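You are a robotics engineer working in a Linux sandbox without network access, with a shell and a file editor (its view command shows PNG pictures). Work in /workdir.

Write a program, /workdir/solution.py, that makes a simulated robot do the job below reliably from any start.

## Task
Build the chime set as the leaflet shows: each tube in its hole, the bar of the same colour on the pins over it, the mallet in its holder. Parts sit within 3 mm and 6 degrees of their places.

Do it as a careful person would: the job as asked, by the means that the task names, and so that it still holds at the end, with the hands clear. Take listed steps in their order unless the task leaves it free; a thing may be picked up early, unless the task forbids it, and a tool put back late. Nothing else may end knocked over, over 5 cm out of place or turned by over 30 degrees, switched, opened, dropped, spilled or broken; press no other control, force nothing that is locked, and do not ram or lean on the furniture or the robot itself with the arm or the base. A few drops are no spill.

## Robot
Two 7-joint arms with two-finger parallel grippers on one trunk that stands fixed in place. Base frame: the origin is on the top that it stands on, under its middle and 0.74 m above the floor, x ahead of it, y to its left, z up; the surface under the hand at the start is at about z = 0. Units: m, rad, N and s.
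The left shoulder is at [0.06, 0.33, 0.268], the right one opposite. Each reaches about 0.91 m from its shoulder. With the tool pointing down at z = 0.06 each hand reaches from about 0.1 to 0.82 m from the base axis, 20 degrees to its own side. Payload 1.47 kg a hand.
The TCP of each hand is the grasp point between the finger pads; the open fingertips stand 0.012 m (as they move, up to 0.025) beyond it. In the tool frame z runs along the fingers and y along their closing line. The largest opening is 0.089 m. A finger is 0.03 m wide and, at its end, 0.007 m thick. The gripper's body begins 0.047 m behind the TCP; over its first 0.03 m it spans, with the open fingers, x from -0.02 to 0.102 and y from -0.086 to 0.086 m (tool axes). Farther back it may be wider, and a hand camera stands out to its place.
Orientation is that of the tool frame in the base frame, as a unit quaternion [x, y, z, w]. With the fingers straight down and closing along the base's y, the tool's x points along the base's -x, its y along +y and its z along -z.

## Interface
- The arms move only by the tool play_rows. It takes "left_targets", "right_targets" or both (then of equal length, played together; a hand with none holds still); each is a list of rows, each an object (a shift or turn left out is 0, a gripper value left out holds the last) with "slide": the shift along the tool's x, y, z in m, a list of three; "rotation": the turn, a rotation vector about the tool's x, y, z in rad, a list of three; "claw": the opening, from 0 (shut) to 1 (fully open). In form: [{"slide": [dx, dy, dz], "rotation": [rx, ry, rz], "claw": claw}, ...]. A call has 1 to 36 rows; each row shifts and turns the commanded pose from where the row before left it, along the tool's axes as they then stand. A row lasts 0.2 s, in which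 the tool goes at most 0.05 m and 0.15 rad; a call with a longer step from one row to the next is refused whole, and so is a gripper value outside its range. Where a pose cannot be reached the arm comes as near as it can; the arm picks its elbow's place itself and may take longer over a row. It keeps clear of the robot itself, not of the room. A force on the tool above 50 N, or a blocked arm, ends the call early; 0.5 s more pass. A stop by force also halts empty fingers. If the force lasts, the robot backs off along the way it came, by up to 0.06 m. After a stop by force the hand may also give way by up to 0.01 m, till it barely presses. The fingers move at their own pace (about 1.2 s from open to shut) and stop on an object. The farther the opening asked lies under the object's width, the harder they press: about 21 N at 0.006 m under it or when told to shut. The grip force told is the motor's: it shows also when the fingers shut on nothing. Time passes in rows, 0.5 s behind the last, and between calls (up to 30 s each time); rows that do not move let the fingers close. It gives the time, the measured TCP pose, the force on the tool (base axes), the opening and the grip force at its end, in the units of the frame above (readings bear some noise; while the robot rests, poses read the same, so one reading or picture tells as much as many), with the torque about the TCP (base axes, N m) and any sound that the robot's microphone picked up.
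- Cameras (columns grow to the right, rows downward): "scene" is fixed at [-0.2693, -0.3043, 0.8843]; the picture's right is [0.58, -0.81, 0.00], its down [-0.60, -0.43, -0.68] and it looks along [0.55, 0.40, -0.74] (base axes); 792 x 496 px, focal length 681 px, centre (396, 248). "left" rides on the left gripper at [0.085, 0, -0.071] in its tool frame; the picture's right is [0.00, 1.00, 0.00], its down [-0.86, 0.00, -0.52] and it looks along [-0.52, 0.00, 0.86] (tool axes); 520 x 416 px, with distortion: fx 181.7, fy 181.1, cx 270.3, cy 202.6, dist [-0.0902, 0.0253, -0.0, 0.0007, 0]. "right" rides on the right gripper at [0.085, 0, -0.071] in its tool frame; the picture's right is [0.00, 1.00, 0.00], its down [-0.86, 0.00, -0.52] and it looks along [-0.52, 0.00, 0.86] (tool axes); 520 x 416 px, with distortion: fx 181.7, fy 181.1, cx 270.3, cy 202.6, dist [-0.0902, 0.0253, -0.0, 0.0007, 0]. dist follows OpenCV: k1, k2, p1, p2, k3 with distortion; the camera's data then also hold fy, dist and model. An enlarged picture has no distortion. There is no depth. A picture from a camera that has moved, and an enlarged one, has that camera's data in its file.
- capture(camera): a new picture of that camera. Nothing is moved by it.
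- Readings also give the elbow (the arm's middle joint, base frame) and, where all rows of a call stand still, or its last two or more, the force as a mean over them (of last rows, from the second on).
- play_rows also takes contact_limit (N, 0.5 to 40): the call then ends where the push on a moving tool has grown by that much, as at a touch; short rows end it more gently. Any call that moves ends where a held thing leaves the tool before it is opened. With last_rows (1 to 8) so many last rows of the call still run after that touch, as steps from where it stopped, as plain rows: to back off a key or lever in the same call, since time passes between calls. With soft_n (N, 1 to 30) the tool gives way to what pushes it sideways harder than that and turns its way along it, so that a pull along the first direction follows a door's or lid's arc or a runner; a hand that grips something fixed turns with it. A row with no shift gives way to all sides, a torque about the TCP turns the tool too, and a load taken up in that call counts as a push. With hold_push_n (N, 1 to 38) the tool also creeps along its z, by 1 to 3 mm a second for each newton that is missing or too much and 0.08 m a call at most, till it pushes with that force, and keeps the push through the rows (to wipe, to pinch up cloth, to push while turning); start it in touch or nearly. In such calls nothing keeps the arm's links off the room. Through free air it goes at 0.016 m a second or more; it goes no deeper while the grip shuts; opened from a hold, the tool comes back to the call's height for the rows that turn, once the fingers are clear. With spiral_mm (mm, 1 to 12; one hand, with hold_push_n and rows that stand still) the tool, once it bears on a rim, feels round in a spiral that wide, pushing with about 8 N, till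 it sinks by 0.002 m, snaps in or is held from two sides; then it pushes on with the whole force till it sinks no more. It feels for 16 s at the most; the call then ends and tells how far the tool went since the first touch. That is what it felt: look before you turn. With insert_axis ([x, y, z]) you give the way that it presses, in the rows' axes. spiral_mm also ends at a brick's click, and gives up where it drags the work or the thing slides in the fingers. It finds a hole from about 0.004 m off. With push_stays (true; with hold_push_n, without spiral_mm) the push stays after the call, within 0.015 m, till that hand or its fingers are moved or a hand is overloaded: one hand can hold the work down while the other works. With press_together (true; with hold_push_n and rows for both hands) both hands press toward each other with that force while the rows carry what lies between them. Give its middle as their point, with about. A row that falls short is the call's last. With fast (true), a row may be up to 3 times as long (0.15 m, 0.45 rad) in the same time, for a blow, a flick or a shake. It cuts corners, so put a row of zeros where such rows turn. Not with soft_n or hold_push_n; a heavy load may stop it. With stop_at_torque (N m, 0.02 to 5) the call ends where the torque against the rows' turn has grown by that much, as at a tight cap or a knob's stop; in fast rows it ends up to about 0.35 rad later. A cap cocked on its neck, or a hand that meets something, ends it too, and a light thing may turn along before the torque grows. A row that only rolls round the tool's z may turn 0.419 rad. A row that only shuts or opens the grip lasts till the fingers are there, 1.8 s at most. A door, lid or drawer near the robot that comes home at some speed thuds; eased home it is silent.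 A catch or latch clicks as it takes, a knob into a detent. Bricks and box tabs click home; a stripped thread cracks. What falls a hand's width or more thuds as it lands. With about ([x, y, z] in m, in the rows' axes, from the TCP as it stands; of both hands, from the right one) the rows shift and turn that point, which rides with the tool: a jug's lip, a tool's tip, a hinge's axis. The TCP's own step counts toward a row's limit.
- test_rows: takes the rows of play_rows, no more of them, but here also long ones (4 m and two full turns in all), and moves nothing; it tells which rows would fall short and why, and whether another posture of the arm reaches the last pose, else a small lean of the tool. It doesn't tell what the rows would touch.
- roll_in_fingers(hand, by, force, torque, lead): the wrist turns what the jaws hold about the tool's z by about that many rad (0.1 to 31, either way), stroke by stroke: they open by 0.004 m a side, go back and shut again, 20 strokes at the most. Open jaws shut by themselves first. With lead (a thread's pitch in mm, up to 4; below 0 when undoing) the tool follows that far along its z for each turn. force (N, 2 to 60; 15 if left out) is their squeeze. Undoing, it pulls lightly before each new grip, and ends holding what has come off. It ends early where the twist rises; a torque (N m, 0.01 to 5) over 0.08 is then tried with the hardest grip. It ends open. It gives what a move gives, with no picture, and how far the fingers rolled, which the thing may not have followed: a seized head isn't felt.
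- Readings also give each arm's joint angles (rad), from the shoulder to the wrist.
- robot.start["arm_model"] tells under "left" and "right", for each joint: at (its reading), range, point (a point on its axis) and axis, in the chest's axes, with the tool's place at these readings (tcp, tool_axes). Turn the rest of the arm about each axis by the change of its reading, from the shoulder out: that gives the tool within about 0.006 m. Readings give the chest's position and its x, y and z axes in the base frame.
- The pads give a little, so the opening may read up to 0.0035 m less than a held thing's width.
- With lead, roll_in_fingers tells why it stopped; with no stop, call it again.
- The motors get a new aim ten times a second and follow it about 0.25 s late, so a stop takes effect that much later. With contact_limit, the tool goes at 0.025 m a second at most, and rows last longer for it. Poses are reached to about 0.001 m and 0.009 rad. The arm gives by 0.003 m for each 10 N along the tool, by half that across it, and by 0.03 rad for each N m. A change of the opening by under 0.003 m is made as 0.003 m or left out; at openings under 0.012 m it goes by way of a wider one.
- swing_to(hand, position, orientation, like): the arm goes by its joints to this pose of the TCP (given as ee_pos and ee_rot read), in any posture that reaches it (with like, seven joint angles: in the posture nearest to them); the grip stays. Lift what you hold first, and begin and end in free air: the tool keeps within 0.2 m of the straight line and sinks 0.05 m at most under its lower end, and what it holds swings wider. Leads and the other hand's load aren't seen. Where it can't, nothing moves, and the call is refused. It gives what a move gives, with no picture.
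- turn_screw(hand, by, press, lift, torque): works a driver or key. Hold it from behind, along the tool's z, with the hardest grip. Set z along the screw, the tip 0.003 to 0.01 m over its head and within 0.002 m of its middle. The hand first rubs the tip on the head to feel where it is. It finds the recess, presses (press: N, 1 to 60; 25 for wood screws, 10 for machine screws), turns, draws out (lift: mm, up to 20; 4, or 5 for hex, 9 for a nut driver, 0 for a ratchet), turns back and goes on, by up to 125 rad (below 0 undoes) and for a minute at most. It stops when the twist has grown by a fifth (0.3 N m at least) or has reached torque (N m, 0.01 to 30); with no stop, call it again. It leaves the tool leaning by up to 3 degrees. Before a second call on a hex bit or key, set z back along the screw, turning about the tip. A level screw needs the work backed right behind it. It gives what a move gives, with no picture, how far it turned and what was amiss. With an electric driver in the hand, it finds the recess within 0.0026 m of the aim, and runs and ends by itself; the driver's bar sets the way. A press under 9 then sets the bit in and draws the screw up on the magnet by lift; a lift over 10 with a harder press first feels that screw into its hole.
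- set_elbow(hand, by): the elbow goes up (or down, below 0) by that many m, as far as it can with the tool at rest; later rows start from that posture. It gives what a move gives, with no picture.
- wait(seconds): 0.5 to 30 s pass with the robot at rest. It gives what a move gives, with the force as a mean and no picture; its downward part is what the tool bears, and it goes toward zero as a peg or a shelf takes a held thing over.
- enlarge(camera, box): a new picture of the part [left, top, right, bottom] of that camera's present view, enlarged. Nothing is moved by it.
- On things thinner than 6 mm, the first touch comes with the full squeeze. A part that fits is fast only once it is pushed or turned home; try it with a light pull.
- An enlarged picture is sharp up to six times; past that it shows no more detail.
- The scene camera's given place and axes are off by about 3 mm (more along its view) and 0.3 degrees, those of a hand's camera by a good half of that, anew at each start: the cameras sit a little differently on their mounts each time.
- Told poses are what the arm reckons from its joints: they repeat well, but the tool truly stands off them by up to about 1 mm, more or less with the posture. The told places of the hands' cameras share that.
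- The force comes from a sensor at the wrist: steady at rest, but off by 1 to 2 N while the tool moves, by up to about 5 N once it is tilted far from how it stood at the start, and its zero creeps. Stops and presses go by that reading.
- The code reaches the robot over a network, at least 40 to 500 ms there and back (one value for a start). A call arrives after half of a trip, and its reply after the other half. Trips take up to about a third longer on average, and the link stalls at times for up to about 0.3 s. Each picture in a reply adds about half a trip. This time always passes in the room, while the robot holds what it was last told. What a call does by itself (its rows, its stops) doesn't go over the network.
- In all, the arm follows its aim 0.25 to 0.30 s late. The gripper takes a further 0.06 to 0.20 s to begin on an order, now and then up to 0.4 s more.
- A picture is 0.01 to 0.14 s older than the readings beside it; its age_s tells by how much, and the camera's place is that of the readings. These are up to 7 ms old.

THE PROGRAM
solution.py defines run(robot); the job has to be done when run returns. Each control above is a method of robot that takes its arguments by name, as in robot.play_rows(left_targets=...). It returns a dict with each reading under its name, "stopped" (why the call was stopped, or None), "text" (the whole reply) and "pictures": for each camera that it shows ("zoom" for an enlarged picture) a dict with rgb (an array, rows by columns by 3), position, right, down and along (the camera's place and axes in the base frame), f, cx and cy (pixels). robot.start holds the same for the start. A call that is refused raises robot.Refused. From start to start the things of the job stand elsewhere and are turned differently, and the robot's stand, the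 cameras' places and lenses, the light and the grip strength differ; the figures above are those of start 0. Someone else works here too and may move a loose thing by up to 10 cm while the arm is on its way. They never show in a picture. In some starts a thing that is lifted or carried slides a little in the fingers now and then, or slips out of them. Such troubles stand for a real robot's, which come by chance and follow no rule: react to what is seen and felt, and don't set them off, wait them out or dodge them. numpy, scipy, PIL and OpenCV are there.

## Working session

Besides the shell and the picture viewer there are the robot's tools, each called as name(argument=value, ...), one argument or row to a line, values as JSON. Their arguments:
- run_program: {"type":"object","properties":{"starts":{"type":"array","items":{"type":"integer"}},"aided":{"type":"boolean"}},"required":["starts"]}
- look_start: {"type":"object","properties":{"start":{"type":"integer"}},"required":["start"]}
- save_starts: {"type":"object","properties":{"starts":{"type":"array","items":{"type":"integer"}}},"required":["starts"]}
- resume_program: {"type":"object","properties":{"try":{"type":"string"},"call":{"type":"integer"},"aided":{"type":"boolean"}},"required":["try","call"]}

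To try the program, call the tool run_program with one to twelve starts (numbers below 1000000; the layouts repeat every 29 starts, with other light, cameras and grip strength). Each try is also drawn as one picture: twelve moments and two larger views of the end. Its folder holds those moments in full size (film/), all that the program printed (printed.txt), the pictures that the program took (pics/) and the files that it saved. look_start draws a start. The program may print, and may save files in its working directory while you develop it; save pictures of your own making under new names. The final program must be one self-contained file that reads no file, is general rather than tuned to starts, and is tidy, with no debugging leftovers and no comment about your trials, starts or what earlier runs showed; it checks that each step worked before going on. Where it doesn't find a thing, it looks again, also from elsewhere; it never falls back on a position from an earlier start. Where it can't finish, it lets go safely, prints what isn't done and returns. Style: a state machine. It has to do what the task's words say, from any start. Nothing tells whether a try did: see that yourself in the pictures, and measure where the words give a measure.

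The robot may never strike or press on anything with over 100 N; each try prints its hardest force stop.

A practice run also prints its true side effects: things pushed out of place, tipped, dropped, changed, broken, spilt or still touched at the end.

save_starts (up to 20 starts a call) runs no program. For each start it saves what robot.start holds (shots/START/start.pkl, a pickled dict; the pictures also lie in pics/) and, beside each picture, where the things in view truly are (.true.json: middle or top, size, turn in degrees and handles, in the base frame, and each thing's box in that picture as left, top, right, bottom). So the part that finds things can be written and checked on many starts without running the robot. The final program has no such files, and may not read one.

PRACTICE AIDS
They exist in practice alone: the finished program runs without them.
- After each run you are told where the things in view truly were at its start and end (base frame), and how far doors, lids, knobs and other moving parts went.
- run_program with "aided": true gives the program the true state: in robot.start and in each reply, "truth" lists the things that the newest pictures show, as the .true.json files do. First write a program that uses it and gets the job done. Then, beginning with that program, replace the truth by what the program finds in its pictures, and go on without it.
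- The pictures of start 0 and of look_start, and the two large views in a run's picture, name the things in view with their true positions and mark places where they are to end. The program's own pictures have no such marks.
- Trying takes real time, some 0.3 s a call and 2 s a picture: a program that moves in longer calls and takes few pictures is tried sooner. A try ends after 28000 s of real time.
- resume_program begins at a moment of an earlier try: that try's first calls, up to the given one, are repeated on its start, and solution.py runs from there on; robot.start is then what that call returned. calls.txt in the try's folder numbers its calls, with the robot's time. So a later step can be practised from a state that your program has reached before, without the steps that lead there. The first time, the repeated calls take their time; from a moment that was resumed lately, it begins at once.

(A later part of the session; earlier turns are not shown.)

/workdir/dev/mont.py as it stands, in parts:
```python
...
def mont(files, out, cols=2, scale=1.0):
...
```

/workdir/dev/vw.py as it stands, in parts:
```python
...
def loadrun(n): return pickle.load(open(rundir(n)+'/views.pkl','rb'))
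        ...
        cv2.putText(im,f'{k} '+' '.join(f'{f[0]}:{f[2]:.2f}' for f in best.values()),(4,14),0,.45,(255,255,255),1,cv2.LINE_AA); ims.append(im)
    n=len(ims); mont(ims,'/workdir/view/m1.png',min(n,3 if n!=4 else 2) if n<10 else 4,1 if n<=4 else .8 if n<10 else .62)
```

run_program(
  starts=[0,1,2,3,4,5,6,7],
  aided=true,
)

```text
start 0: the program ran to its end; ended at 339 s after 289 calls; force stops 0; side effects: none; picture: runs/015_start0/film.png
truly, at the start (base frame, m): resonator tube middle [0.208, -0.071, 0.05], turned 141.0 degrees; chime bar middle [0.285, 0.457, 0.025], turned -90.0 degrees; resonator tube middle [0.352, -0.027, 0.045], turned -29.0 degrees; chime bar middle [0.285, 0.369, 0.025], turned -90.0 degrees; resonator tube middle [0.279, -0.126, 0.041], turned -46.0 degrees; chime bar middle [0.285, 0.545, 0.025], turned -90.0 degrees; resonator tube middle [0.168, -0.013, 0.024], turned -28.0 degrees; chime bar middle [0.285, 0.413, 0.025], turned -90.0 degrees; resonator tube middle [0.419, -0.12, 0.014], turned 78.0 degrees; chime bar middle [0.285, 0.501, 0.025], turned -90.0 degrees; chime mallet middle [0.34, -0.17, 0.101], turned -90.0 degrees; sliding door middle [0.54, 0.169, 0.301], slid to 0.97 (shut 0.0, open 0.97); chime set leaflet middle [0.456, 0.18, 0.149], turned -90.0 degrees; chime frame middle [0.285, 0.177, 0.064], turned -90.0 degrees; chime work board middle [0.285, 0.18, 0.026], turned -90.0 degrees
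truly, at the end (base frame, m): resonator tube middle [0.108, 0.036, 0.014], turned 132.0 degrees; chime bar middle [0.279, 0.402, 0.03], turned 63.0 degrees; resonator tube middle [0.365, -0.06, 0.026], turned 16.0 degrees; chime bar middle [0.285, 0.369, 0.025], turned -89.0 degrees; resonator tube middle [0.306, -0.034, 0.026], turned 44.0 degrees; chime bar middle [0.277, 0.208, 0.089], turned 90.0 degrees; resonator tube middle [0.168, -0.013, 0.024], turned -28.0 degrees; chime bar middle [0.287, 0.414, 0.025], turned -97.0 degrees; resonator tube middle [0.419, -0.12, 0.014], turned 78.0 degrees; chime bar middle [0.285, 0.368, 0.033], turned -90.0 degrees; chime mallet middle [0.217, -0.038, 0.02], turned 168.0 degrees; chime frame middle [0.285, 0.177, 0.064], turned -90.0 degrees; chime set leaflet middle [0.456, 0.18, 0.149], turned -90.0 degrees; sliding door middle [0.54, 0.169, 0.301], slid to 0.97 (shut 0.0, open 0.97); chime work board middle [0.285, 0.18, 0.026], turned -90.0 degrees
truly, parts that move: sliding door slides from 0 (shut) to 970 (open) mm: 970 at the start, 970 to 970 on the way, 970 at the end

start 1: the program ran to its end; ended at 282 s after 292 calls; force stops 1, the hardest at 71 N; side effects: studio door was changed; picture: runs/015_start1/film.png
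truly, at the start (base frame, m): resonator tube middle [0.17, -0.12, 0.05], turned -152.0 degrees; chime bar middle [0.235, 0.407, 0.025], turned -90.0 degrees; resonator tube middle [0.285, -0.07, 0.045], turned -90.0 degrees; chime bar middle [0.235, 0.319, 0.025], turned -90.0 degrees; resonator tube middle [0.15, -0.238, 0.041], turned 135.0 degrees; chime bar middle [0.235, 0.495, 0.025], turned -90.0 degrees; resonator tube middle [0.324, -0.126, 0.036], turned -127.0 degrees; chime bar middle [0.235, 0.363, 0.025], turned -90.0 degrees; resonator tube middle [0.233, -0.121, 0.033], turned -88.0 degrees; chime bar middle [0.235, 0.451, 0.025], turned -90.0 degrees; chime mallet middle [0.29, -0.22, 0.101], turned -90.0 degrees; sliding door middle [0.49, 0.119, 0.301], slid to 0.97 (shut 0.0, open 0.97); chime set leaflet middle [0.406, 0.13, 0.149], turned -90.0 degrees; chime frame middle [0.235, 0.127, 0.064], turned -90.0 degrees; chime work board middle [0.235, 0.13, 0.026], turned -90.0 degrees
truly, at the end (base frame, m): resonator tube middle [0.213, 0.112, 0.124], turned -93.0 degrees; chime bar middle [0.235, 0.265, 0.093], turned -90.0 degrees; resonator tube middle [0.286, 0.076, 0.099], turned -73.0 degrees; chime bar middle [0.235, 0.364, 0.025], turned 89.0 degrees; resonator tube middle [0.15, -0.238, 0.041], turned 135.0 degrees; chime bar middle [0.173, 0.432, 0.027], turned 3.0 degrees; resonator tube middle [0.324, -0.126, 0.036], turned -127.0 degrees; chime bar middle [0.235, 0.158, 0.089], turned 90.0 degrees; resonator tube middle [0.233, -0.121, 0.033], turned -88.0 degrees; chime bar middle [0.227, 0.391, 0.029], turned -147.0 degrees; chime mallet middle [0.284, -0.076, 0.061], turned -153.0 degrees; sliding door middle [0.49, 0.058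, 0.301], slid to 0.9094 (shut 0.0, open 0.97); chime frame middle [0.235, 0.127, 0.064], turned -90.0 degrees; chime set leaflet middle [0.406, 0.13, 0.149], turned -90.0 degrees; chime work board middle [0.235, 0.13, 0.026], turned -90.0 degrees
truly, parts that move: sliding door slides from 0 (shut) to 970 (open) mm: 970 at the start, 909.4 to 970 on the way, 909.4 at the end

start 2: the program ran to its end; ended at 283 s after 278 calls; force stops 0; side effects: none; picture: runs/015_start2/film.png
truly, at the start (base frame, m): resonator tube middle [0.149, -0.1, 0.05], turned -90.0 degrees; chime bar middle [0.235, 0.407, 0.025], turned -90.0 degrees; resonator tube middle [0.285, -0.07, 0.045], turned -90.0 degrees; chime bar middle [0.235, 0.319, 0.025], turned -90.0 degrees; resonator tube middle [0.12, -0.23, 0.029], turned 123.0 degrees; chime bar middle [0.235, 0.495, 0.025], turned -90.0 degrees; resonator tube middle [0.238, -0.055, 0.036], turned -174.0 degrees; chime bar middle [0.235, 0.363, 0.025], turned -90.0 degrees; resonator tube middle [0.087, -0.03, 0.014], turned 83.0 degrees; chime bar middle [0.235, 0.451, 0.025], turned -90.0 degrees; chime mallet middle [0.29, -0.22, 0.101], turned -90.0 degrees; sliding door middle [0.49, 0.119, 0.301], slid to 0.97 (shut 0.0, open 0.97); chime set leaflet middle [0.406, 0.13, 0.149], turned -90.0 degrees; chime frame middle [0.235, 0.127, 0.064], turned -90.0 degrees; chime work board middle [0.235, 0.13, 0.026], turned -90.0 degrees
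truly, at the end (base frame, m): resonator tube middle [0.207, 0.076, 0.1], turned -74.0 degrees; chime bar middle [0.235, 0.407, 0.025], turned -90.0 degrees; resonator tube middle [0.235, 0.185, 0.068], turned -33.0 degrees; chime bar middle [0.235, 0.209, 0.089], turned -90.0 degrees; resonator tube middle [0.189, -0.013, 0.073], turned 107.0 degrees; chime bar middle [0.235, 0.113, 0.089], turned 90.0 degrees; resonator tube middle [0.238, -0.055, 0.036], turned -174.0 degrees; chime bar middle [0.238, 0.434, 0.03], turned 87.0 degrees; resonator tube middle [0.087, -0.03, 0.014], turned 83.0 degrees; chime bar middle [0.235, 0.451, 0.025], turned -90.0 degrees; chime mallet middle [0.348, -0.103, 0.015], turned -147.0 degrees; chime frame middle [0.235, 0.127, 0.064], turned -90.0 degrees; chime set leaflet middle [0.406, 0.13, 0.149], turned -90.0 degrees; sliding door middle [0.49, 0.119, 0.301], slid to 0.97 (shut 0.0, open 0.97); chime work board middle [0.235, 0.13, 0.026], turned -90.0 degrees
truly, parts that move: sliding door slides from 0 (shut) to 970 (open) mm: 970 at the start, 970 to 970 on the way, 970 at the end

start 3: the program ran to its end; ended at 291 s after 286 calls; force stops 0; side effects: none; picture: runs/015_start3/film.png
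truly, at the start (base frame, m): resonator tube middle [0.136, -0.131, 0.05], turned 110.0 degrees; chime bar middle [0.235, 0.407, 0.025], turned -90.0 degrees; resonator tube middle [0.299, -0.093, 0.045], turned 150.0 degrees; chime bar middle [0.235, 0.319, 0.025], turned -90.0 degrees; resonator tube middle [0.241, -0.256, 0.041], turned -131.0 degrees; chime bar middle [0.235, 0.495, 0.025], turned -90.0 degrees; resonator tube middle [0.206, -0.124, 0.036], turned 41.0 degrees; chime bar middle [0.235, 0.363, 0.025], turned -90.0 degrees; resonator tube middle [0.144, -0.074, 0.033], turned -156.0 degrees; chime bar middle [0.235, 0.451, 0.025], turned -90.0 degrees; chime mallet middle [0.29, -0.22, 0.101], turned -90.0 degrees; sliding door middle [0.49, 0.119, 0.301], slid to 0.97 (shut 0.0, open 0.97); chime set leaflet middle [0.406, 0.13, 0.149], turned -90.0 degrees; chime frame middle [0.235, 0.127, 0.064], turned -90.0 degrees; chime work board middle [0.235, 0.13, 0.026], turned -90.0 degrees
truly, at the end (base frame, m): resonator tube middle [0.103, 0.197, 0.014], turned -163.0 degrees; chime bar middle [0.236, 0.291, 0.02], turned -90.0 degrees; resonator tube middle [0.282, -0.009, 0.123], turned 172.0 degrees; chime bar middle [0.235, 0.32, 0.025], turned -88.0 degrees; resonator tube middle [0.236, 0.145, 0.103], turned -165.0 degrees; chime bar middle [0.231, 0.492, 0.025], turned -98.0 degrees; resonator tube middle [0.206, -0.124, 0.036], turned 41.0 degrees; chime bar middle [0.233, 0.326, 0.03], turned -89.0 degrees; resonator tube middle [0.144, -0.074, 0.033], turned -156.0 degrees; chime bar middle [0.243, 0.158, 0.089], turned 90.0 degrees; chime mallet middle [0.29, -0.22, 0.101], turned -91.0 degrees; chime frame middle [0.235,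 0.127, 0.064], turned -90.0 degrees; sliding door middle [0.49, 0.119, 0.301], slid to 0.97 (shut 0.0, open 0.97); chime set leaflet middle [0.406, 0.13, 0.149], turned -90.0 degrees; chime work board middle [0.235, 0.13, 0.026], turned -90.0 degrees
truly, parts that move: sliding door slides from 0 (shut) to 970 (open) mm: 970 at the start, 970 to 970 on the way, 970 at the end

start 4: the program ran to its end; ended at 395 s after 311 calls; force stops 0; side effects: none; picture: runs/015_start4/film.png
truly, at the start (base frame, m): resonator tube middle [0.235, -0.08, 0.05], turned -90.0 degrees; chime bar middle [0.285, 0.457, 0.025], turned -90.0 degrees; resonator tube middle [0.303, -0.018, 0.045], turned -111.0 degrees; chime bar middle [0.285, 0.369, 0.025], turned -90.0 degrees; resonator tube middle [0.299, -0.231, 0.029], turned -125.0 degrees; chime bar middle [0.285, 0.545, 0.025], turned -90.0 degrees; resonator tube middle [0.159, 0.12, 0.014], turned -104.0 degrees; chime bar middle [0.285, 0.413, 0.025], turned -90.0 degrees; resonator tube middle [0.147, -0.056, 0.014], turned 88.0 degrees; chime bar middle [0.285, 0.501, 0.025], turned -90.0 degrees; chime mallet middle [0.34, -0.17, 0.101], turned -90.0 degrees; sliding door middle [0.54, 0.169, 0.301], slid to 0.97 (shut 0.0, open 0.97); chime set leaflet middle [0.456, 0.18, 0.149], turned -90.0 degrees; chime frame middle [0.285, 0.177, 0.064], turned -90.0 degrees; chime work board middle [0.285, 0.18, 0.026], turned -90.0 degrees
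truly, at the end (base frame, m): resonator tube middle [0.253, -0.033, 0.026], turned -8.0 degrees; chime bar middle [0.288, 0.45, 0.025], turned -92.0 degrees; resonator tube middle [0.281, 0.217, 0.099], turned -170.0 degrees; chime bar middle [0.285, 0.339, 0.02], turned 89.0 degrees; resonator tube middle [0.292, 0.025, 0.041], turned -134.0 degrees; chime bar middle [0.285, 0.544, 0.025], turned -90.0 degrees; resonator tube middle [0.159, 0.12, 0.014], turned -104.0 degrees; chime bar middle [0.283, 0.165, 0.089], turned -92.0 degrees; resonator tube middle [0.147, -0.056, 0.014], turned 88.0 degrees; chime bar middle [0.285, 0.5, 0.025], turned -87.0 degrees; chime mallet middle [0.31, -0.043, 0.05], turned -143.0 degrees; chime frame middle [0.285, 0.177, 0.064], turned -90.0 degrees; chime set leaflet middle [0.456, 0.18, 0.149], turned -90.0 degrees; sliding door middle [0.54, 0.169, 0.301], slid to 0.97 (shut 0.0, open 0.97); chime work board middle [0.285, 0.18, 0.026], turned -90.0 degrees
truly, parts that move: sliding door slides from 0 (shut) to 970 (open) mm: 970 at the start, 970 to 970 on the way, 970 at the end

start 5: the program ran to its end; ended at 380 s after 282 calls; force stops 0; side effects: none; picture: runs/015_start5/film.png
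truly, at the start (base frame, m): resonator tube middle [0.139, -0.104, 0.038], turned 75.0 degrees; chime bar middle [0.285, 0.407, 0.025], turned -90.0 degrees; resonator tube middle [0.362, -0.065, 0.045], turned -175.0 degrees; chime bar middle [0.285, 0.319, 0.025], turned -90.0 degrees; resonator tube middle [0.278, -0.213, 0.041], turned 111.0 degrees; chime bar middle [0.285, 0.495, 0.025], turned -90.0 degrees; resonator tube middle [0.194, -0.084, 0.036], turned 146.0 degrees; chime bar middle [0.285, 0.363, 0.025], turned -90.0 degrees; resonator tube middle [0.351, -0.136, 0.033], turned -112.0 degrees; chime bar middle [0.285, 0.451, 0.025], turned -90.0 degrees; chime mallet middle [0.34, -0.22, 0.101], turned -90.0 degrees; sliding door middle [0.54, 0.119, 0.301], slid to 0.97 (shut 0.0, open 0.97); chime set leaflet middle [0.456, 0.13, 0.149], turned -90.0 degrees; chime frame middle [0.285, 0.127, 0.064], turned -90.0 degrees; chime work board middle [0.285, 0.13, 0.026], turned -90.0 degrees
truly, at the end (base frame, m): resonator tube middle [0.132, -0.15, 0.014], turned -10.0 degrees; chime bar middle [0.283, 0.406, 0.025], turned -91.0 degrees; resonator tube middle [0.293, -0.065, 0.026], turned 127.0 degrees; chime bar middle [0.285, 0.319, 0.025], turned -90.0 degrees; resonator tube middle [0.253, -0.139, 0.026], turned 22.0 degrees; chime bar middle [0.284, 0.493, 0.025], turned -90.0 degrees; resonator tube middle [0.194, -0.084, 0.036], turned 146.0 degrees; chime bar middle [0.284, 0.362, 0.025], turned -91.0 degrees; resonator tube middle [0.351, -0.136, 0.033], turned -112.0 degrees; chime bar middle [0.285, 0.113, 0.089], turned 90.0 degrees; chime mallet middle [0.348, -0.056, 0.019], turned -33.0 degrees; chime frame middle [0.285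, 0.127, 0.064], turned -90.0 degrees; chime set leaflet middle [0.456, 0.13, 0.149], turned -90.0 degrees; sliding door middle [0.54, 0.119, 0.301], slid to 0.97 (shut 0.0, open 0.97); chime work board middle [0.285, 0.13, 0.026], turned -90.0 degrees
truly, parts that move: sliding door slides from 0 (shut) to 970 (open) mm: 970 at the start, 970 to 970 on the way, 970 at the end

start 6: the program ran to its end; ended at 382 s after 311 calls; force stops 0; side effects: none; picture: runs/015_start6/film.png
truly, at the start (base frame, m): resonator tube middle [0.235, -0.13, 0.05], turned -90.0 degrees; chime bar middle [0.285, 0.407, 0.025], turned -90.0 degrees; resonator tube middle [0.362, -0.071, 0.045], turned 73.0 degrees; chime bar middle [0.285, 0.319, 0.025], turned -90.0 degrees; resonator tube middle [0.219, -0.241, 0.041], turned -125.0 degrees; chime bar middle [0.285, 0.495, 0.025], turned -90.0 degrees; resonator tube middle [0.372, -0.125, 0.036], turned 174.0 degrees; chime bar middle [0.285, 0.363, 0.025], turned -90.0 degrees; resonator tube middle [0.421, -0.203, 0.014], turned 113.0 degrees; chime bar middle [0.285, 0.451, 0.025], turned -90.0 degrees; chime mallet middle [0.34, -0.22, 0.101], turned -90.0 degrees; sliding door middle [0.54, 0.119, 0.301], slid to 0.97 (shut 0.0, open 0.97); chime set leaflet middle [0.458, 0.137, 0.149], turned -90.0 degrees; chime frame middle [0.285, 0.127, 0.064], turned -90.0 degrees; chime work board middle [0.285, 0.13, 0.026], turned -90.0 degrees
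truly, at the end (base frame, m): resonator tube middle [0.227, -0.076, 0.026], turned 20.0 degrees; chime bar middle [0.286, 0.313, 0.025], turned -88.0 degrees; resonator tube middle [0.339, 0.003, 0.123], turned 97.0 degrees; chime bar middle [0.285, 0.161, 0.089], turned -90.0 degrees; resonator tube middle [0.275, 0.041, 0.102], turned 4.0 degrees; chime bar middle [0.285, 0.336, 0.027], turned -90.0 degrees; resonator tube middle [0.372, -0.125, 0.036], turned 174.0 degrees; chime bar middle [0.285, 0.094, 0.107], turned -90.0 degrees; resonator tube middle [0.421, -0.203, 0.014], turned 113.0 degrees; chime bar middle [0.283, 0.073, 0.089], turned -90.0 degrees; chime mallet middle [0.373, 0.025, 0.018], turned -12.0 degrees; chime frame middle [0.285, 0.127, 0.064], turned -90.0 degrees; chime set leaflet middle [0.458, 0.137, 0.149], turned -90.0 degrees; sliding door middle [0.54, 0.119, 0.301], slid to 0.97 (shut 0.0, open 0.97); chime work board middle [0.285, 0.13, 0.026], turned -90.0 degrees
truly, parts that move: sliding door slides from 0 (shut) to 970 (open) mm: 970 at the start, 970 to 970 on the way, 970 at the end

start 7: the program ran to its end; ended at 287 s after 289 calls; force stops 0; side effects: none; picture: runs/015_start7/film.png
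truly, at the start (base frame, m): resonator tube middle [0.154, -0.117, 0.038], turned -14.0 degrees; chime bar middle [0.285, 0.407, 0.025], turned -90.0 degrees; resonator tube middle [0.357, -0.056, 0.045], turned 175.0 degrees; chime bar middle [0.285, 0.319, 0.025], turned -90.0 degrees; resonator tube middle [0.2, -0.244, 0.041], turned -16.0 degrees; chime bar middle [0.285, 0.495, 0.025], turned -90.0 degrees; resonator tube middle [0.148, 0.063, 0.014], turned -90.0 degrees; chime bar middle [0.285, 0.363, 0.025], turned -90.0 degrees; resonator tube middle [0.148, 0.106, 0.014], turned 92.0 degrees; chime bar middle [0.285, 0.451, 0.025], turned -90.0 degrees; chime mallet middle [0.34, -0.22, 0.101], turned -90.0 degrees; sliding door middle [0.54, 0.119, 0.301], slid to 0.97 (shut 0.0, open 0.97); chime set leaflet middle [0.456, 0.13, 0.149], turned -90.0 degrees; chime frame middle [0.285, 0.127, 0.064], turned -90.0 degrees; chime work board middle [0.285, 0.13, 0.026], turned -90.0 degrees
truly, at the end (base frame, m): resonator tube middle [0.128, -0.033, 0.014], turned 27.0 degrees; chime bar middle [0.287, 0.406, 0.025], turned -91.0 degrees; resonator tube middle [0.284, 0.159, 0.098], turned -178.0 degrees; chime bar middle [0.285, 0.319, 0.025], turned -90.0 degrees; resonator tube middle [0.227, -0.049, 0.026], turned -40.0 degrees; chime bar middle [0.29, 0.248, 0.094], turned -90.0 degrees; resonator tube middle [0.148, 0.063, 0.014], turned -90.0 degrees; chime bar middle [0.286, 0.363, 0.025], turned -90.0 degrees; resonator tube middle [0.148, 0.106, 0.014], turned 92.0 degrees; chime bar middle [0.287, 0.455, 0.025], turned -96.0 degrees; chime mallet middle [0.4, -0.143, 0.015], turned -160.0 degrees; chime frame middle [0.285, 0.127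, 0.064], turned -90.0 degrees; chime set leaflet middle [0.456, 0.13, 0.149], turned -90.0 degrees; sliding door middle [0.54, 0.119, 0.301], slid to 0.97 (shut 0.0, open 0.97); chime work board middle [0.285, 0.13, 0.026], turned -90.0 degrees
truly, parts that move: sliding door slides from 0 (shut) to 970 (open) mm: 970 at the start, 970 to 970 on the way, 970 at the end
```

```bash
cd /workdir; grep -n -B8 -A4 -E "stopped" runs/015_start1/log.txt | grep -v " fit " | cut -c1-330 | head -50; grep -h DROP runs/015_start*/log.txt | cut -c12-80 | paste - - - | head -30
```

```text
57-[ 103   80]     play left n9  -> [225.   25.1 300.1] [-179.9    0.3   -0.1] gap40.1 F[-0.2 -0.2 -0.1] q[ 1.5 -0.5 -0.3  2.3 -0.2  1.3  1.2] 
58-[ 109   85]     play left n16  -> [195.3 125.  300. ] [90.2  0.2  0. ] gap40.1 F[-0.4 -0.2  0.4] q[ 1.8 -1.  -0.5  2.5 -0.4  1.6 -0.1] 
59-[ 118   90]     play left n19  -> [235.5 335.8 101.1] [179.7  -0.2  13.8] gap36.9 F[-0.6  0.   0. ] q[ 0.6 -1.6 -1.2  3.1 -1.   1.6  0.5] 
61-[ 120   92]     play left n3  -> [234.9 330.3  71.2] [179.8  -0.1  13.6] gap36.9 F[-0.5 -0.3  0.2] q[ 0.5 -1.6 -1.3  3.1 -1.1  1.5  0.5] 
62-[ 122   93]     play left n6 6 -> [234.7 323.2  46.1] [-179.7   -0.2   13.7] gap36.9 F[-0.5  0.3  0.2] q[ 0.5 -1.5 -1.5  3.1 -1.3  1.4  0.5] 
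63-[ 123   94]     play left n1 6 -> [234.  322.5  42.6] [-179.7   -0.2   13.7] gap36.9 F[-0.3 -0.1  0.2] q[ 0.5 -1.5 -1.5  3.1 -1.3  1.4  0.5] 
64-[ 125   96]     play left n1  -> [234.7 321.8  42.3] [179.9   0.1  13.9] gap26.4 F[-0.8 -0.2  0.7] q[ 0.5 -1.5 -1.5  3.1 -1.3  1.4  0.5] 
65:[ 129   98]     play left n14  -> [233.9 322.4 123.7] [179.9   0.2  13.8] gap0.0 F[-0.1  0.   0. ] q[ 0.7 -1.7 -1.   3.  -0.9  1.6  0.6] stopped in row 9 (left hand): the held thing left the tool; the commanded pose is now the measured one
66-[ 129   98] NO GRASP orange bar
67-[ 131   99]     play left n4  -> [234.8 405.4 104.8] [-179.8   -0.2   -0.1] gap38.0 F[-0.7 -0.2  0.1] q[ 0.6 -1.6 -1.1  3.  -1.1  1.7  0.5] 
69-[ 133  101]     play left n2  -> [235.1 405.3  74.5] [-179.8   -0.2   -0. ] gap38.0 F[-0.4 -0.4  0. ] q[ 0.5 -1.6 -1.2  3.1 -1.2  1.6  0.4] 
 DROP green bar 2 12 [283.8 414.3 154.6]	 DROP red bar 9 10 [284.9 257.6 154.9]	 DROP blue bar 7 16 [284.7 333.2 153.1]
 DROP yellow bar 13 15 [284.5 188.6 153.9]	 DROP red tube 9 16 [252.1 134.  217.5]	 DROP orange tube 4 12 [335.2  39.2 209.5]
 DROP yellow tube 7 14 [281.2  31.7 201. ]	 DROP mallet 4 8 [335.8 -29.4 280.4]	 DROP green bar 9 12 [234.7 124.9 154.3]
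 DROP red bar 8 10 [234.2 226.1 155. ]	 DROP blue bar 10 52 [235.5 382.3 154.9]	 DROP yellow bar 45 52 [374.9 431.2  74.8]
 DROP red tube 10 16 [212.1 111.2 218.6]	 DROP orange tube 7 12 [253.8  87.4 209.7]	 DROP mallet 4 8 [286.3 -82.  280.4]
 DROP green bar 4 12 [233.3 296.4 154.5]	 DROP orange bar 5 8 [233.5 187.3 173.1]	 DROP yellow bar 15 15 [234.8 115.5 154.3]
 DROP red tube 9 14 [208.7 129.5 218.4]	 DROP orange tube 12 12 [233.7 183.2 179.8]	 DROP yellow tube 10 15 [204.8  40.8 201.2]
 DROP mallet 8 8 [282.  -32.7 280.6]	 DROP green bar 4 12 [236.2 296.4 154.8]	 DROP red bar 7 10 [235.5 258.7 154.3]
 DROP blue bar 12 16 [236.3 113.6 153.6]	 DROP yellow bar 4 52 [235.3 481.3 155.1]	 DROP red tube 10 16 [201.5 108.8 218.6]
 DROP orange tube 6 13 [270.9  31.2 209.4]	 DROP yellow tube 16 16 [233.6 138.1 170.4]	 DROP mallet 1 8 [ 289.3 -184.1  280.8]
 DROP green bar 11 12 [284.  121.4 154.3]	 DROP orange bar 1 8 [284.2 353.1 173.5]	 DROP red bar 4 10 [284.  398.7 154.2]
 DROP blue bar 3 16 [283.7 467.4 154.9]	 DROP yellow bar 2 15 [285.1 545.1 154.1]	 DROP red tube 9 16 [263.8 129.3 218.5]
 DROP orange tube 7 10 [285.8 202.7 203.8]	 DROP yellow tube 8 14 [289.7  13.9 170.6]	 DROP mallet 2 8 [336.8 -99.5 280.3]
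 DROP green bar 3 12 [283.2 328.8 154.4]	 DROP red bar 1 10 [283.4 405.9 131. ]	 DROP blue bar 13 16 [284.1  80.9 154.7]
 DROP yellow bar 4 15 [283.7 430.5 154.6]	 DROP red tube 4 16 [161.8 -48.4 218.9]	 DROP orange tube 1 12 [360.3 -65.5 182.1]
 DROP yellow tube 5 15 [ 279.6 -116.8  201.7]	 DROP mallet 5 8 [335.2 -46.4 280.7]	 DROP green bar 11 12 [285.9  68.9 154. ]
 DROP orange bar 8 8 [286.1 163.2 153.1]	 DROP red bar 6 10 [285.3 285.7 154.3]	 DROP blue bar 15 16 [283.6  24.  155.7]
 DROP yellow bar 8 15 [285.2 297.9 154.8]	 DROP red tube 2 16 [ 232.9 -130.5  218.1]	 DROP orange tube 6 12 [322.6  54.9 208.9]
 DROP yellow tube 14 16 [285.4 136.7 200.7]	 DROP mallet 7 8 [335.3 -34.7 281. ]	 DROP green bar 3 12 [285.6 329.4 154.4]
 DROP red bar 3 10 [284.5 378.5 154.4]	 DROP blue bar 3 16 [284.7 418.9 154.7]	 DROP yellow bar 12 15 [286.  171.9 154.8]
 DROP red tube 1 16 [ 154.5 -115.1  186.8]	 DROP orange tube 12 12 [285.5 184.6 179.2]	 DROP yellow tube 10 16 [257.3  12.4 201. ]
 DROP mallet 7 8 [335.2 -31.2 279.9]		
```

View /workdir/runs/015_start1/film.png

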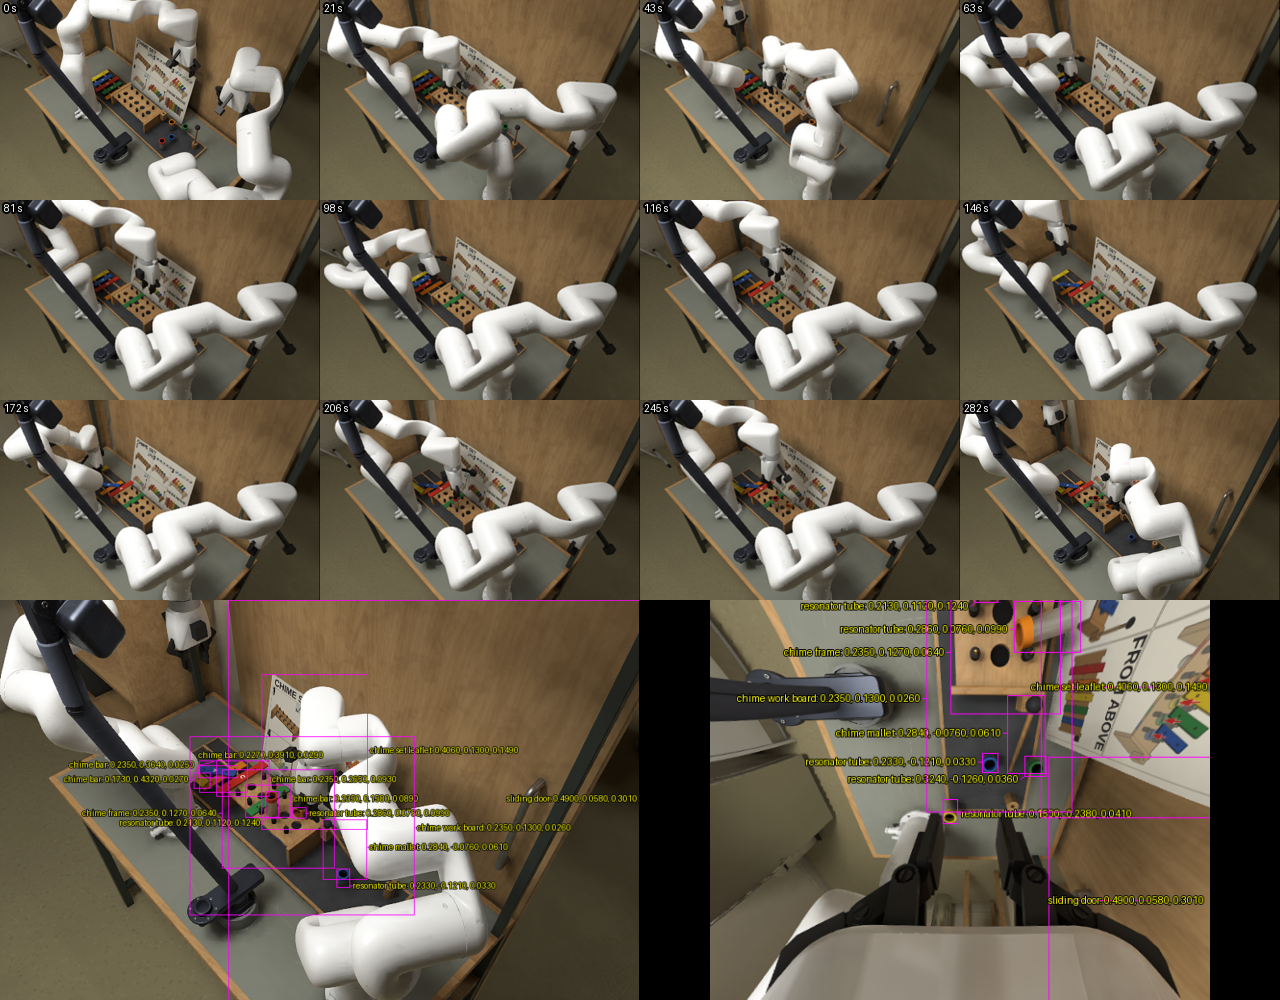

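```bash
cd /workdir; grep -n -B6 -A3 -E "DROP yellow bar" runs/015_start1/log.txt | grep -v " fit " | cut -c1-250; grep -n -B3 -A1 -E "DROP blue bar" runs/015_start1/log.txt | grep -v " fit " | cut -c1-250; grep -iE "stop|force" runs/015_start1/calls.txt | head; grep -c "left the tool" runs/015_start*/log.txt;  grep -h "left the tool" runs/015_start*/log.txt | cut -c1-170
```

```text
93-[ 220  167]     play left n2  -> [234.6 493.3  74.3] [ 0.2  0.  -0.1] gap36.9 F[-0.5  0.   0. ] q[-0.3 -0.6 -0.6  3.  -0.5  0.7  2.8] 
94-[ 221  169]     play left n6 6 -> [234.6 493.3  47.4] [ 0.2 -0.   0. ] gap36.9 F[-0.5 -0.7 -0.1] q[-0.2 -0.5 -0.7  3.  -0.6  0.6  2.8] 
95-[ 222  170]     play left n1 6 -> [234.6 493.2  43.9] [ 0.2 -0.   0. ] gap36.9 F[ 0.4 -0.1 -0.2] q[-0.2 -0.5 -0.7  3.  -0.6  0.5  2.8] 
96-[ 224  171]     play left n1  -> [234.9 493.6  44.2] [-0.1 -0.3  0.2] gap26.0 F[ 0.  -0.4  0.3] q[-0.2 -0.5 -0.7  3.  -0.6  0.5  2.8] 
97-[ 225  172]     play left n4  -> [235.4 492.8  83.2] [-0.1  0.1  0.6] gap26.0 F[-0.6 -0.4 -0.4] q[-0.3 -0.7 -0.6  3.  -0.6  0.8  2.8] 
98:[ 234  178] DROP yellow bar 45 52 [374.9 431.2  74.8]
99-[ 238  181]     play left n11  -> [228.1 431.9 302.3] [179.3  -1.    0.1] gap26.0 F[-0.4 -0.3 -0.4] q[ 0.5 -1.2 -0.5  2.5 -0.5  1.8  0.2] 
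100-[ 244  183]     play left n5  -> [223.7 530.6 300.6] [-179.8    0.    -0.2] gap26.0 F[-0.3 -0.4 -0.6] q[ 0.5 -1.3 -0.7  2.4 -0.7  1.9  0. ] 
101-[ 251  186]     play left n9  -> [223.9 330.1 299.5] [-179.8    0.    -0.2] gap26.0 F[-0.4 -0.5 -1. ] q[ 0.5 -1.2 -0.3  2.6 -0.2  1.7  0.4] 
83-[ 178  135]     play left n1 6 -> [235.5 450.3  44.2] [ 0.1  0.1 -0.2] gap36.9 F[-0.5 -0.1 -0.1] q[-0.4 -0.5 -0.4  3.1 -0.4  0.6  2.8] 
84-[ 180  136]     play left n1  -> [235.5 450.3  44.2] [ 0.1  0.1 -0.2] gap26.0 F[-0.6 -0.1  0.3] q[-0.4 -0.5 -0.4  3.1 -0.4  0.6  2.8] 
85-[ 182  138]     play left n4  -> [235.1 449.2  82.5] [ 0.1 -0.2  0.1] gap26.0 F[-0.4 -0.5 -0.6] q[-0.4 -0.8 -0.3  3.1 -0.3  0.8  2.8] 
86:[ 186  141] DROP blue bar 10 52 [235.5 382.3 154.9]
87-[ 190  146]     play left n21  -> [223.4 381.9 299.6] [180.    0.2   0. ] gap40.1 F[-0.1 -0.7 -0.5] q[ 0.8 -1.4 -0.5  2.6 -0.5  1.9  0.6] 
runs/015_start0/log.txt:0
runs/015_start1/log.txt:1
runs/015_start2/log.txt:0
runs/015_start3/log.txt:0
runs/015_start4/log.txt:0
runs/015_start5/log.txt:0
runs/015_start6/log.txt:0
runs/015_start7/log.txt:0
[ 129   98]     play left n14  -> [233.9 322.4 123.7] [179.9   0.2  13.8] gap0.0 F[-0.1  0.   0. ] q[ 0.7 -1.7 -1.   3.  -0.9  1.6  0.6] stopped in row 9 (left hand): the
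```

```bash
cd /workdir/dev; cat > d1.py <<'E'
from vw import *
ims=[]
for a in sys.argv[1:]:
    r,i=a.split(':'); V,R=loadrun('15.'+r); rec=R[int(i)]
    o=V[rec['views'][0][1]]; im=cv2.imdecode(o['png'],1)[:,:,::-1].copy()
    cv2.putText(im,a+' '+rec['name'],(4,14),0,.5,(255,255,255),1,cv2.LINE_AA); ims.append(im)
mont(ims,'/workdir/view/m1.png',4,.66)
E
python3 - <<'E'
import sys; sys.argv=['x']
from vw import *
for k in range(8):
    V,R=loadrun(f'15.{k}'); print(k,[(i,r['name'],len(r['views'])) for i,r in enumerate(R)])
print(R[0]['truths'][0][:2] if isinstance(R[0]['truths'][0],list) else R[0]['truths'][0])
E
python3 d1.py 0:1 0:3 1:1 2:0 3:1 4:1 6:4 7:3 1:4 1:5 3:5 3:6
```

```text
0 [(0, 'green bar', 4), (1, 'red bar', 4), (2, 'blue bar', 4), (3, 'yellow bar', 4), (4, 'red tube', 4), (5, 'orange tube', 4), (6, 'yellow tube', 4), (7, 'mallet', 4)]
1 [(0, 'green bar', 4), (1, 'red bar', 4), (2, 'blue bar', 4), (3, 'yellow bar', 4), (4, 'red tube', 4), (5, 'orange tube', 4), (6, 'mallet', 4)]
2 [(0, 'green bar', 4), (1, 'orange bar', 4), (2, 'yellow bar', 4), (3, 'red tube', 4), (4, 'orange tube', 4), (5, 'yellow tube', 4), (6, 'mallet', 4)]
3 [(0, 'green bar', 4), (1, 'red bar', 4), (2, 'blue bar', 4), (3, 'yellow bar', 4), (4, 'red tube', 4), (5, 'orange tube', 4), (6, 'yellow tube', 4), (7, 'mallet', 4)]
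4 [(0, 'green bar', 4), (1, 'orange bar', 4), (2, 'red bar', 4), (3, 'blue bar', 4), (4, 'yellow bar', 4), (5, 'red tube', 4), (6, 'orange tube', 4), (7, 'yellow tube', 4), (8, 'mallet', 4)]
5 [(0, 'green bar', 4), (1, 'red bar', 4), (2, 'blue bar', 4), (3, 'yellow bar', 4), (4, 'red tube', 4), (5, 'orange tube', 3), (6, 'yellow tube', 4), (7, 'mallet', 4)]
6 [(0, 'green bar', 4), (1, 'orange bar', 4), (2, 'red bar', 4), (3, 'blue bar', 4), (4, 'yellow bar', 4), (5, 'red tube', 4), (6, 'orange tube', 4), (7, 'yellow tube', 4), (8, 'mallet', 4)]
7 [(0, 'green bar', 4), (1, 'red bar', 4), (2, 'blue bar', 4), (3, 'yellow bar', 4), (4, 'red tube', 4), (5, 'orange tube', 4), (6, 'yellow tube', 4), (7, 'mallet', 4)]
[{'name': 'resonator tube', 'centre': [0.154, -0.117, 0.038], 'size': [0.03, 0.029, 0.075], 'yaw': -14.0, 'tilt': 0, 'foot_top_z': [0.0, 0.075]}, {'name': 'chime bar', 'centre': [0.285, 0.407, 0.025], 'size': [0.026, 0.158, 0.005], 'yaw': -90.0, 'tilt': 0, 'foot_top_z': [0.022, 0.027]}]
```

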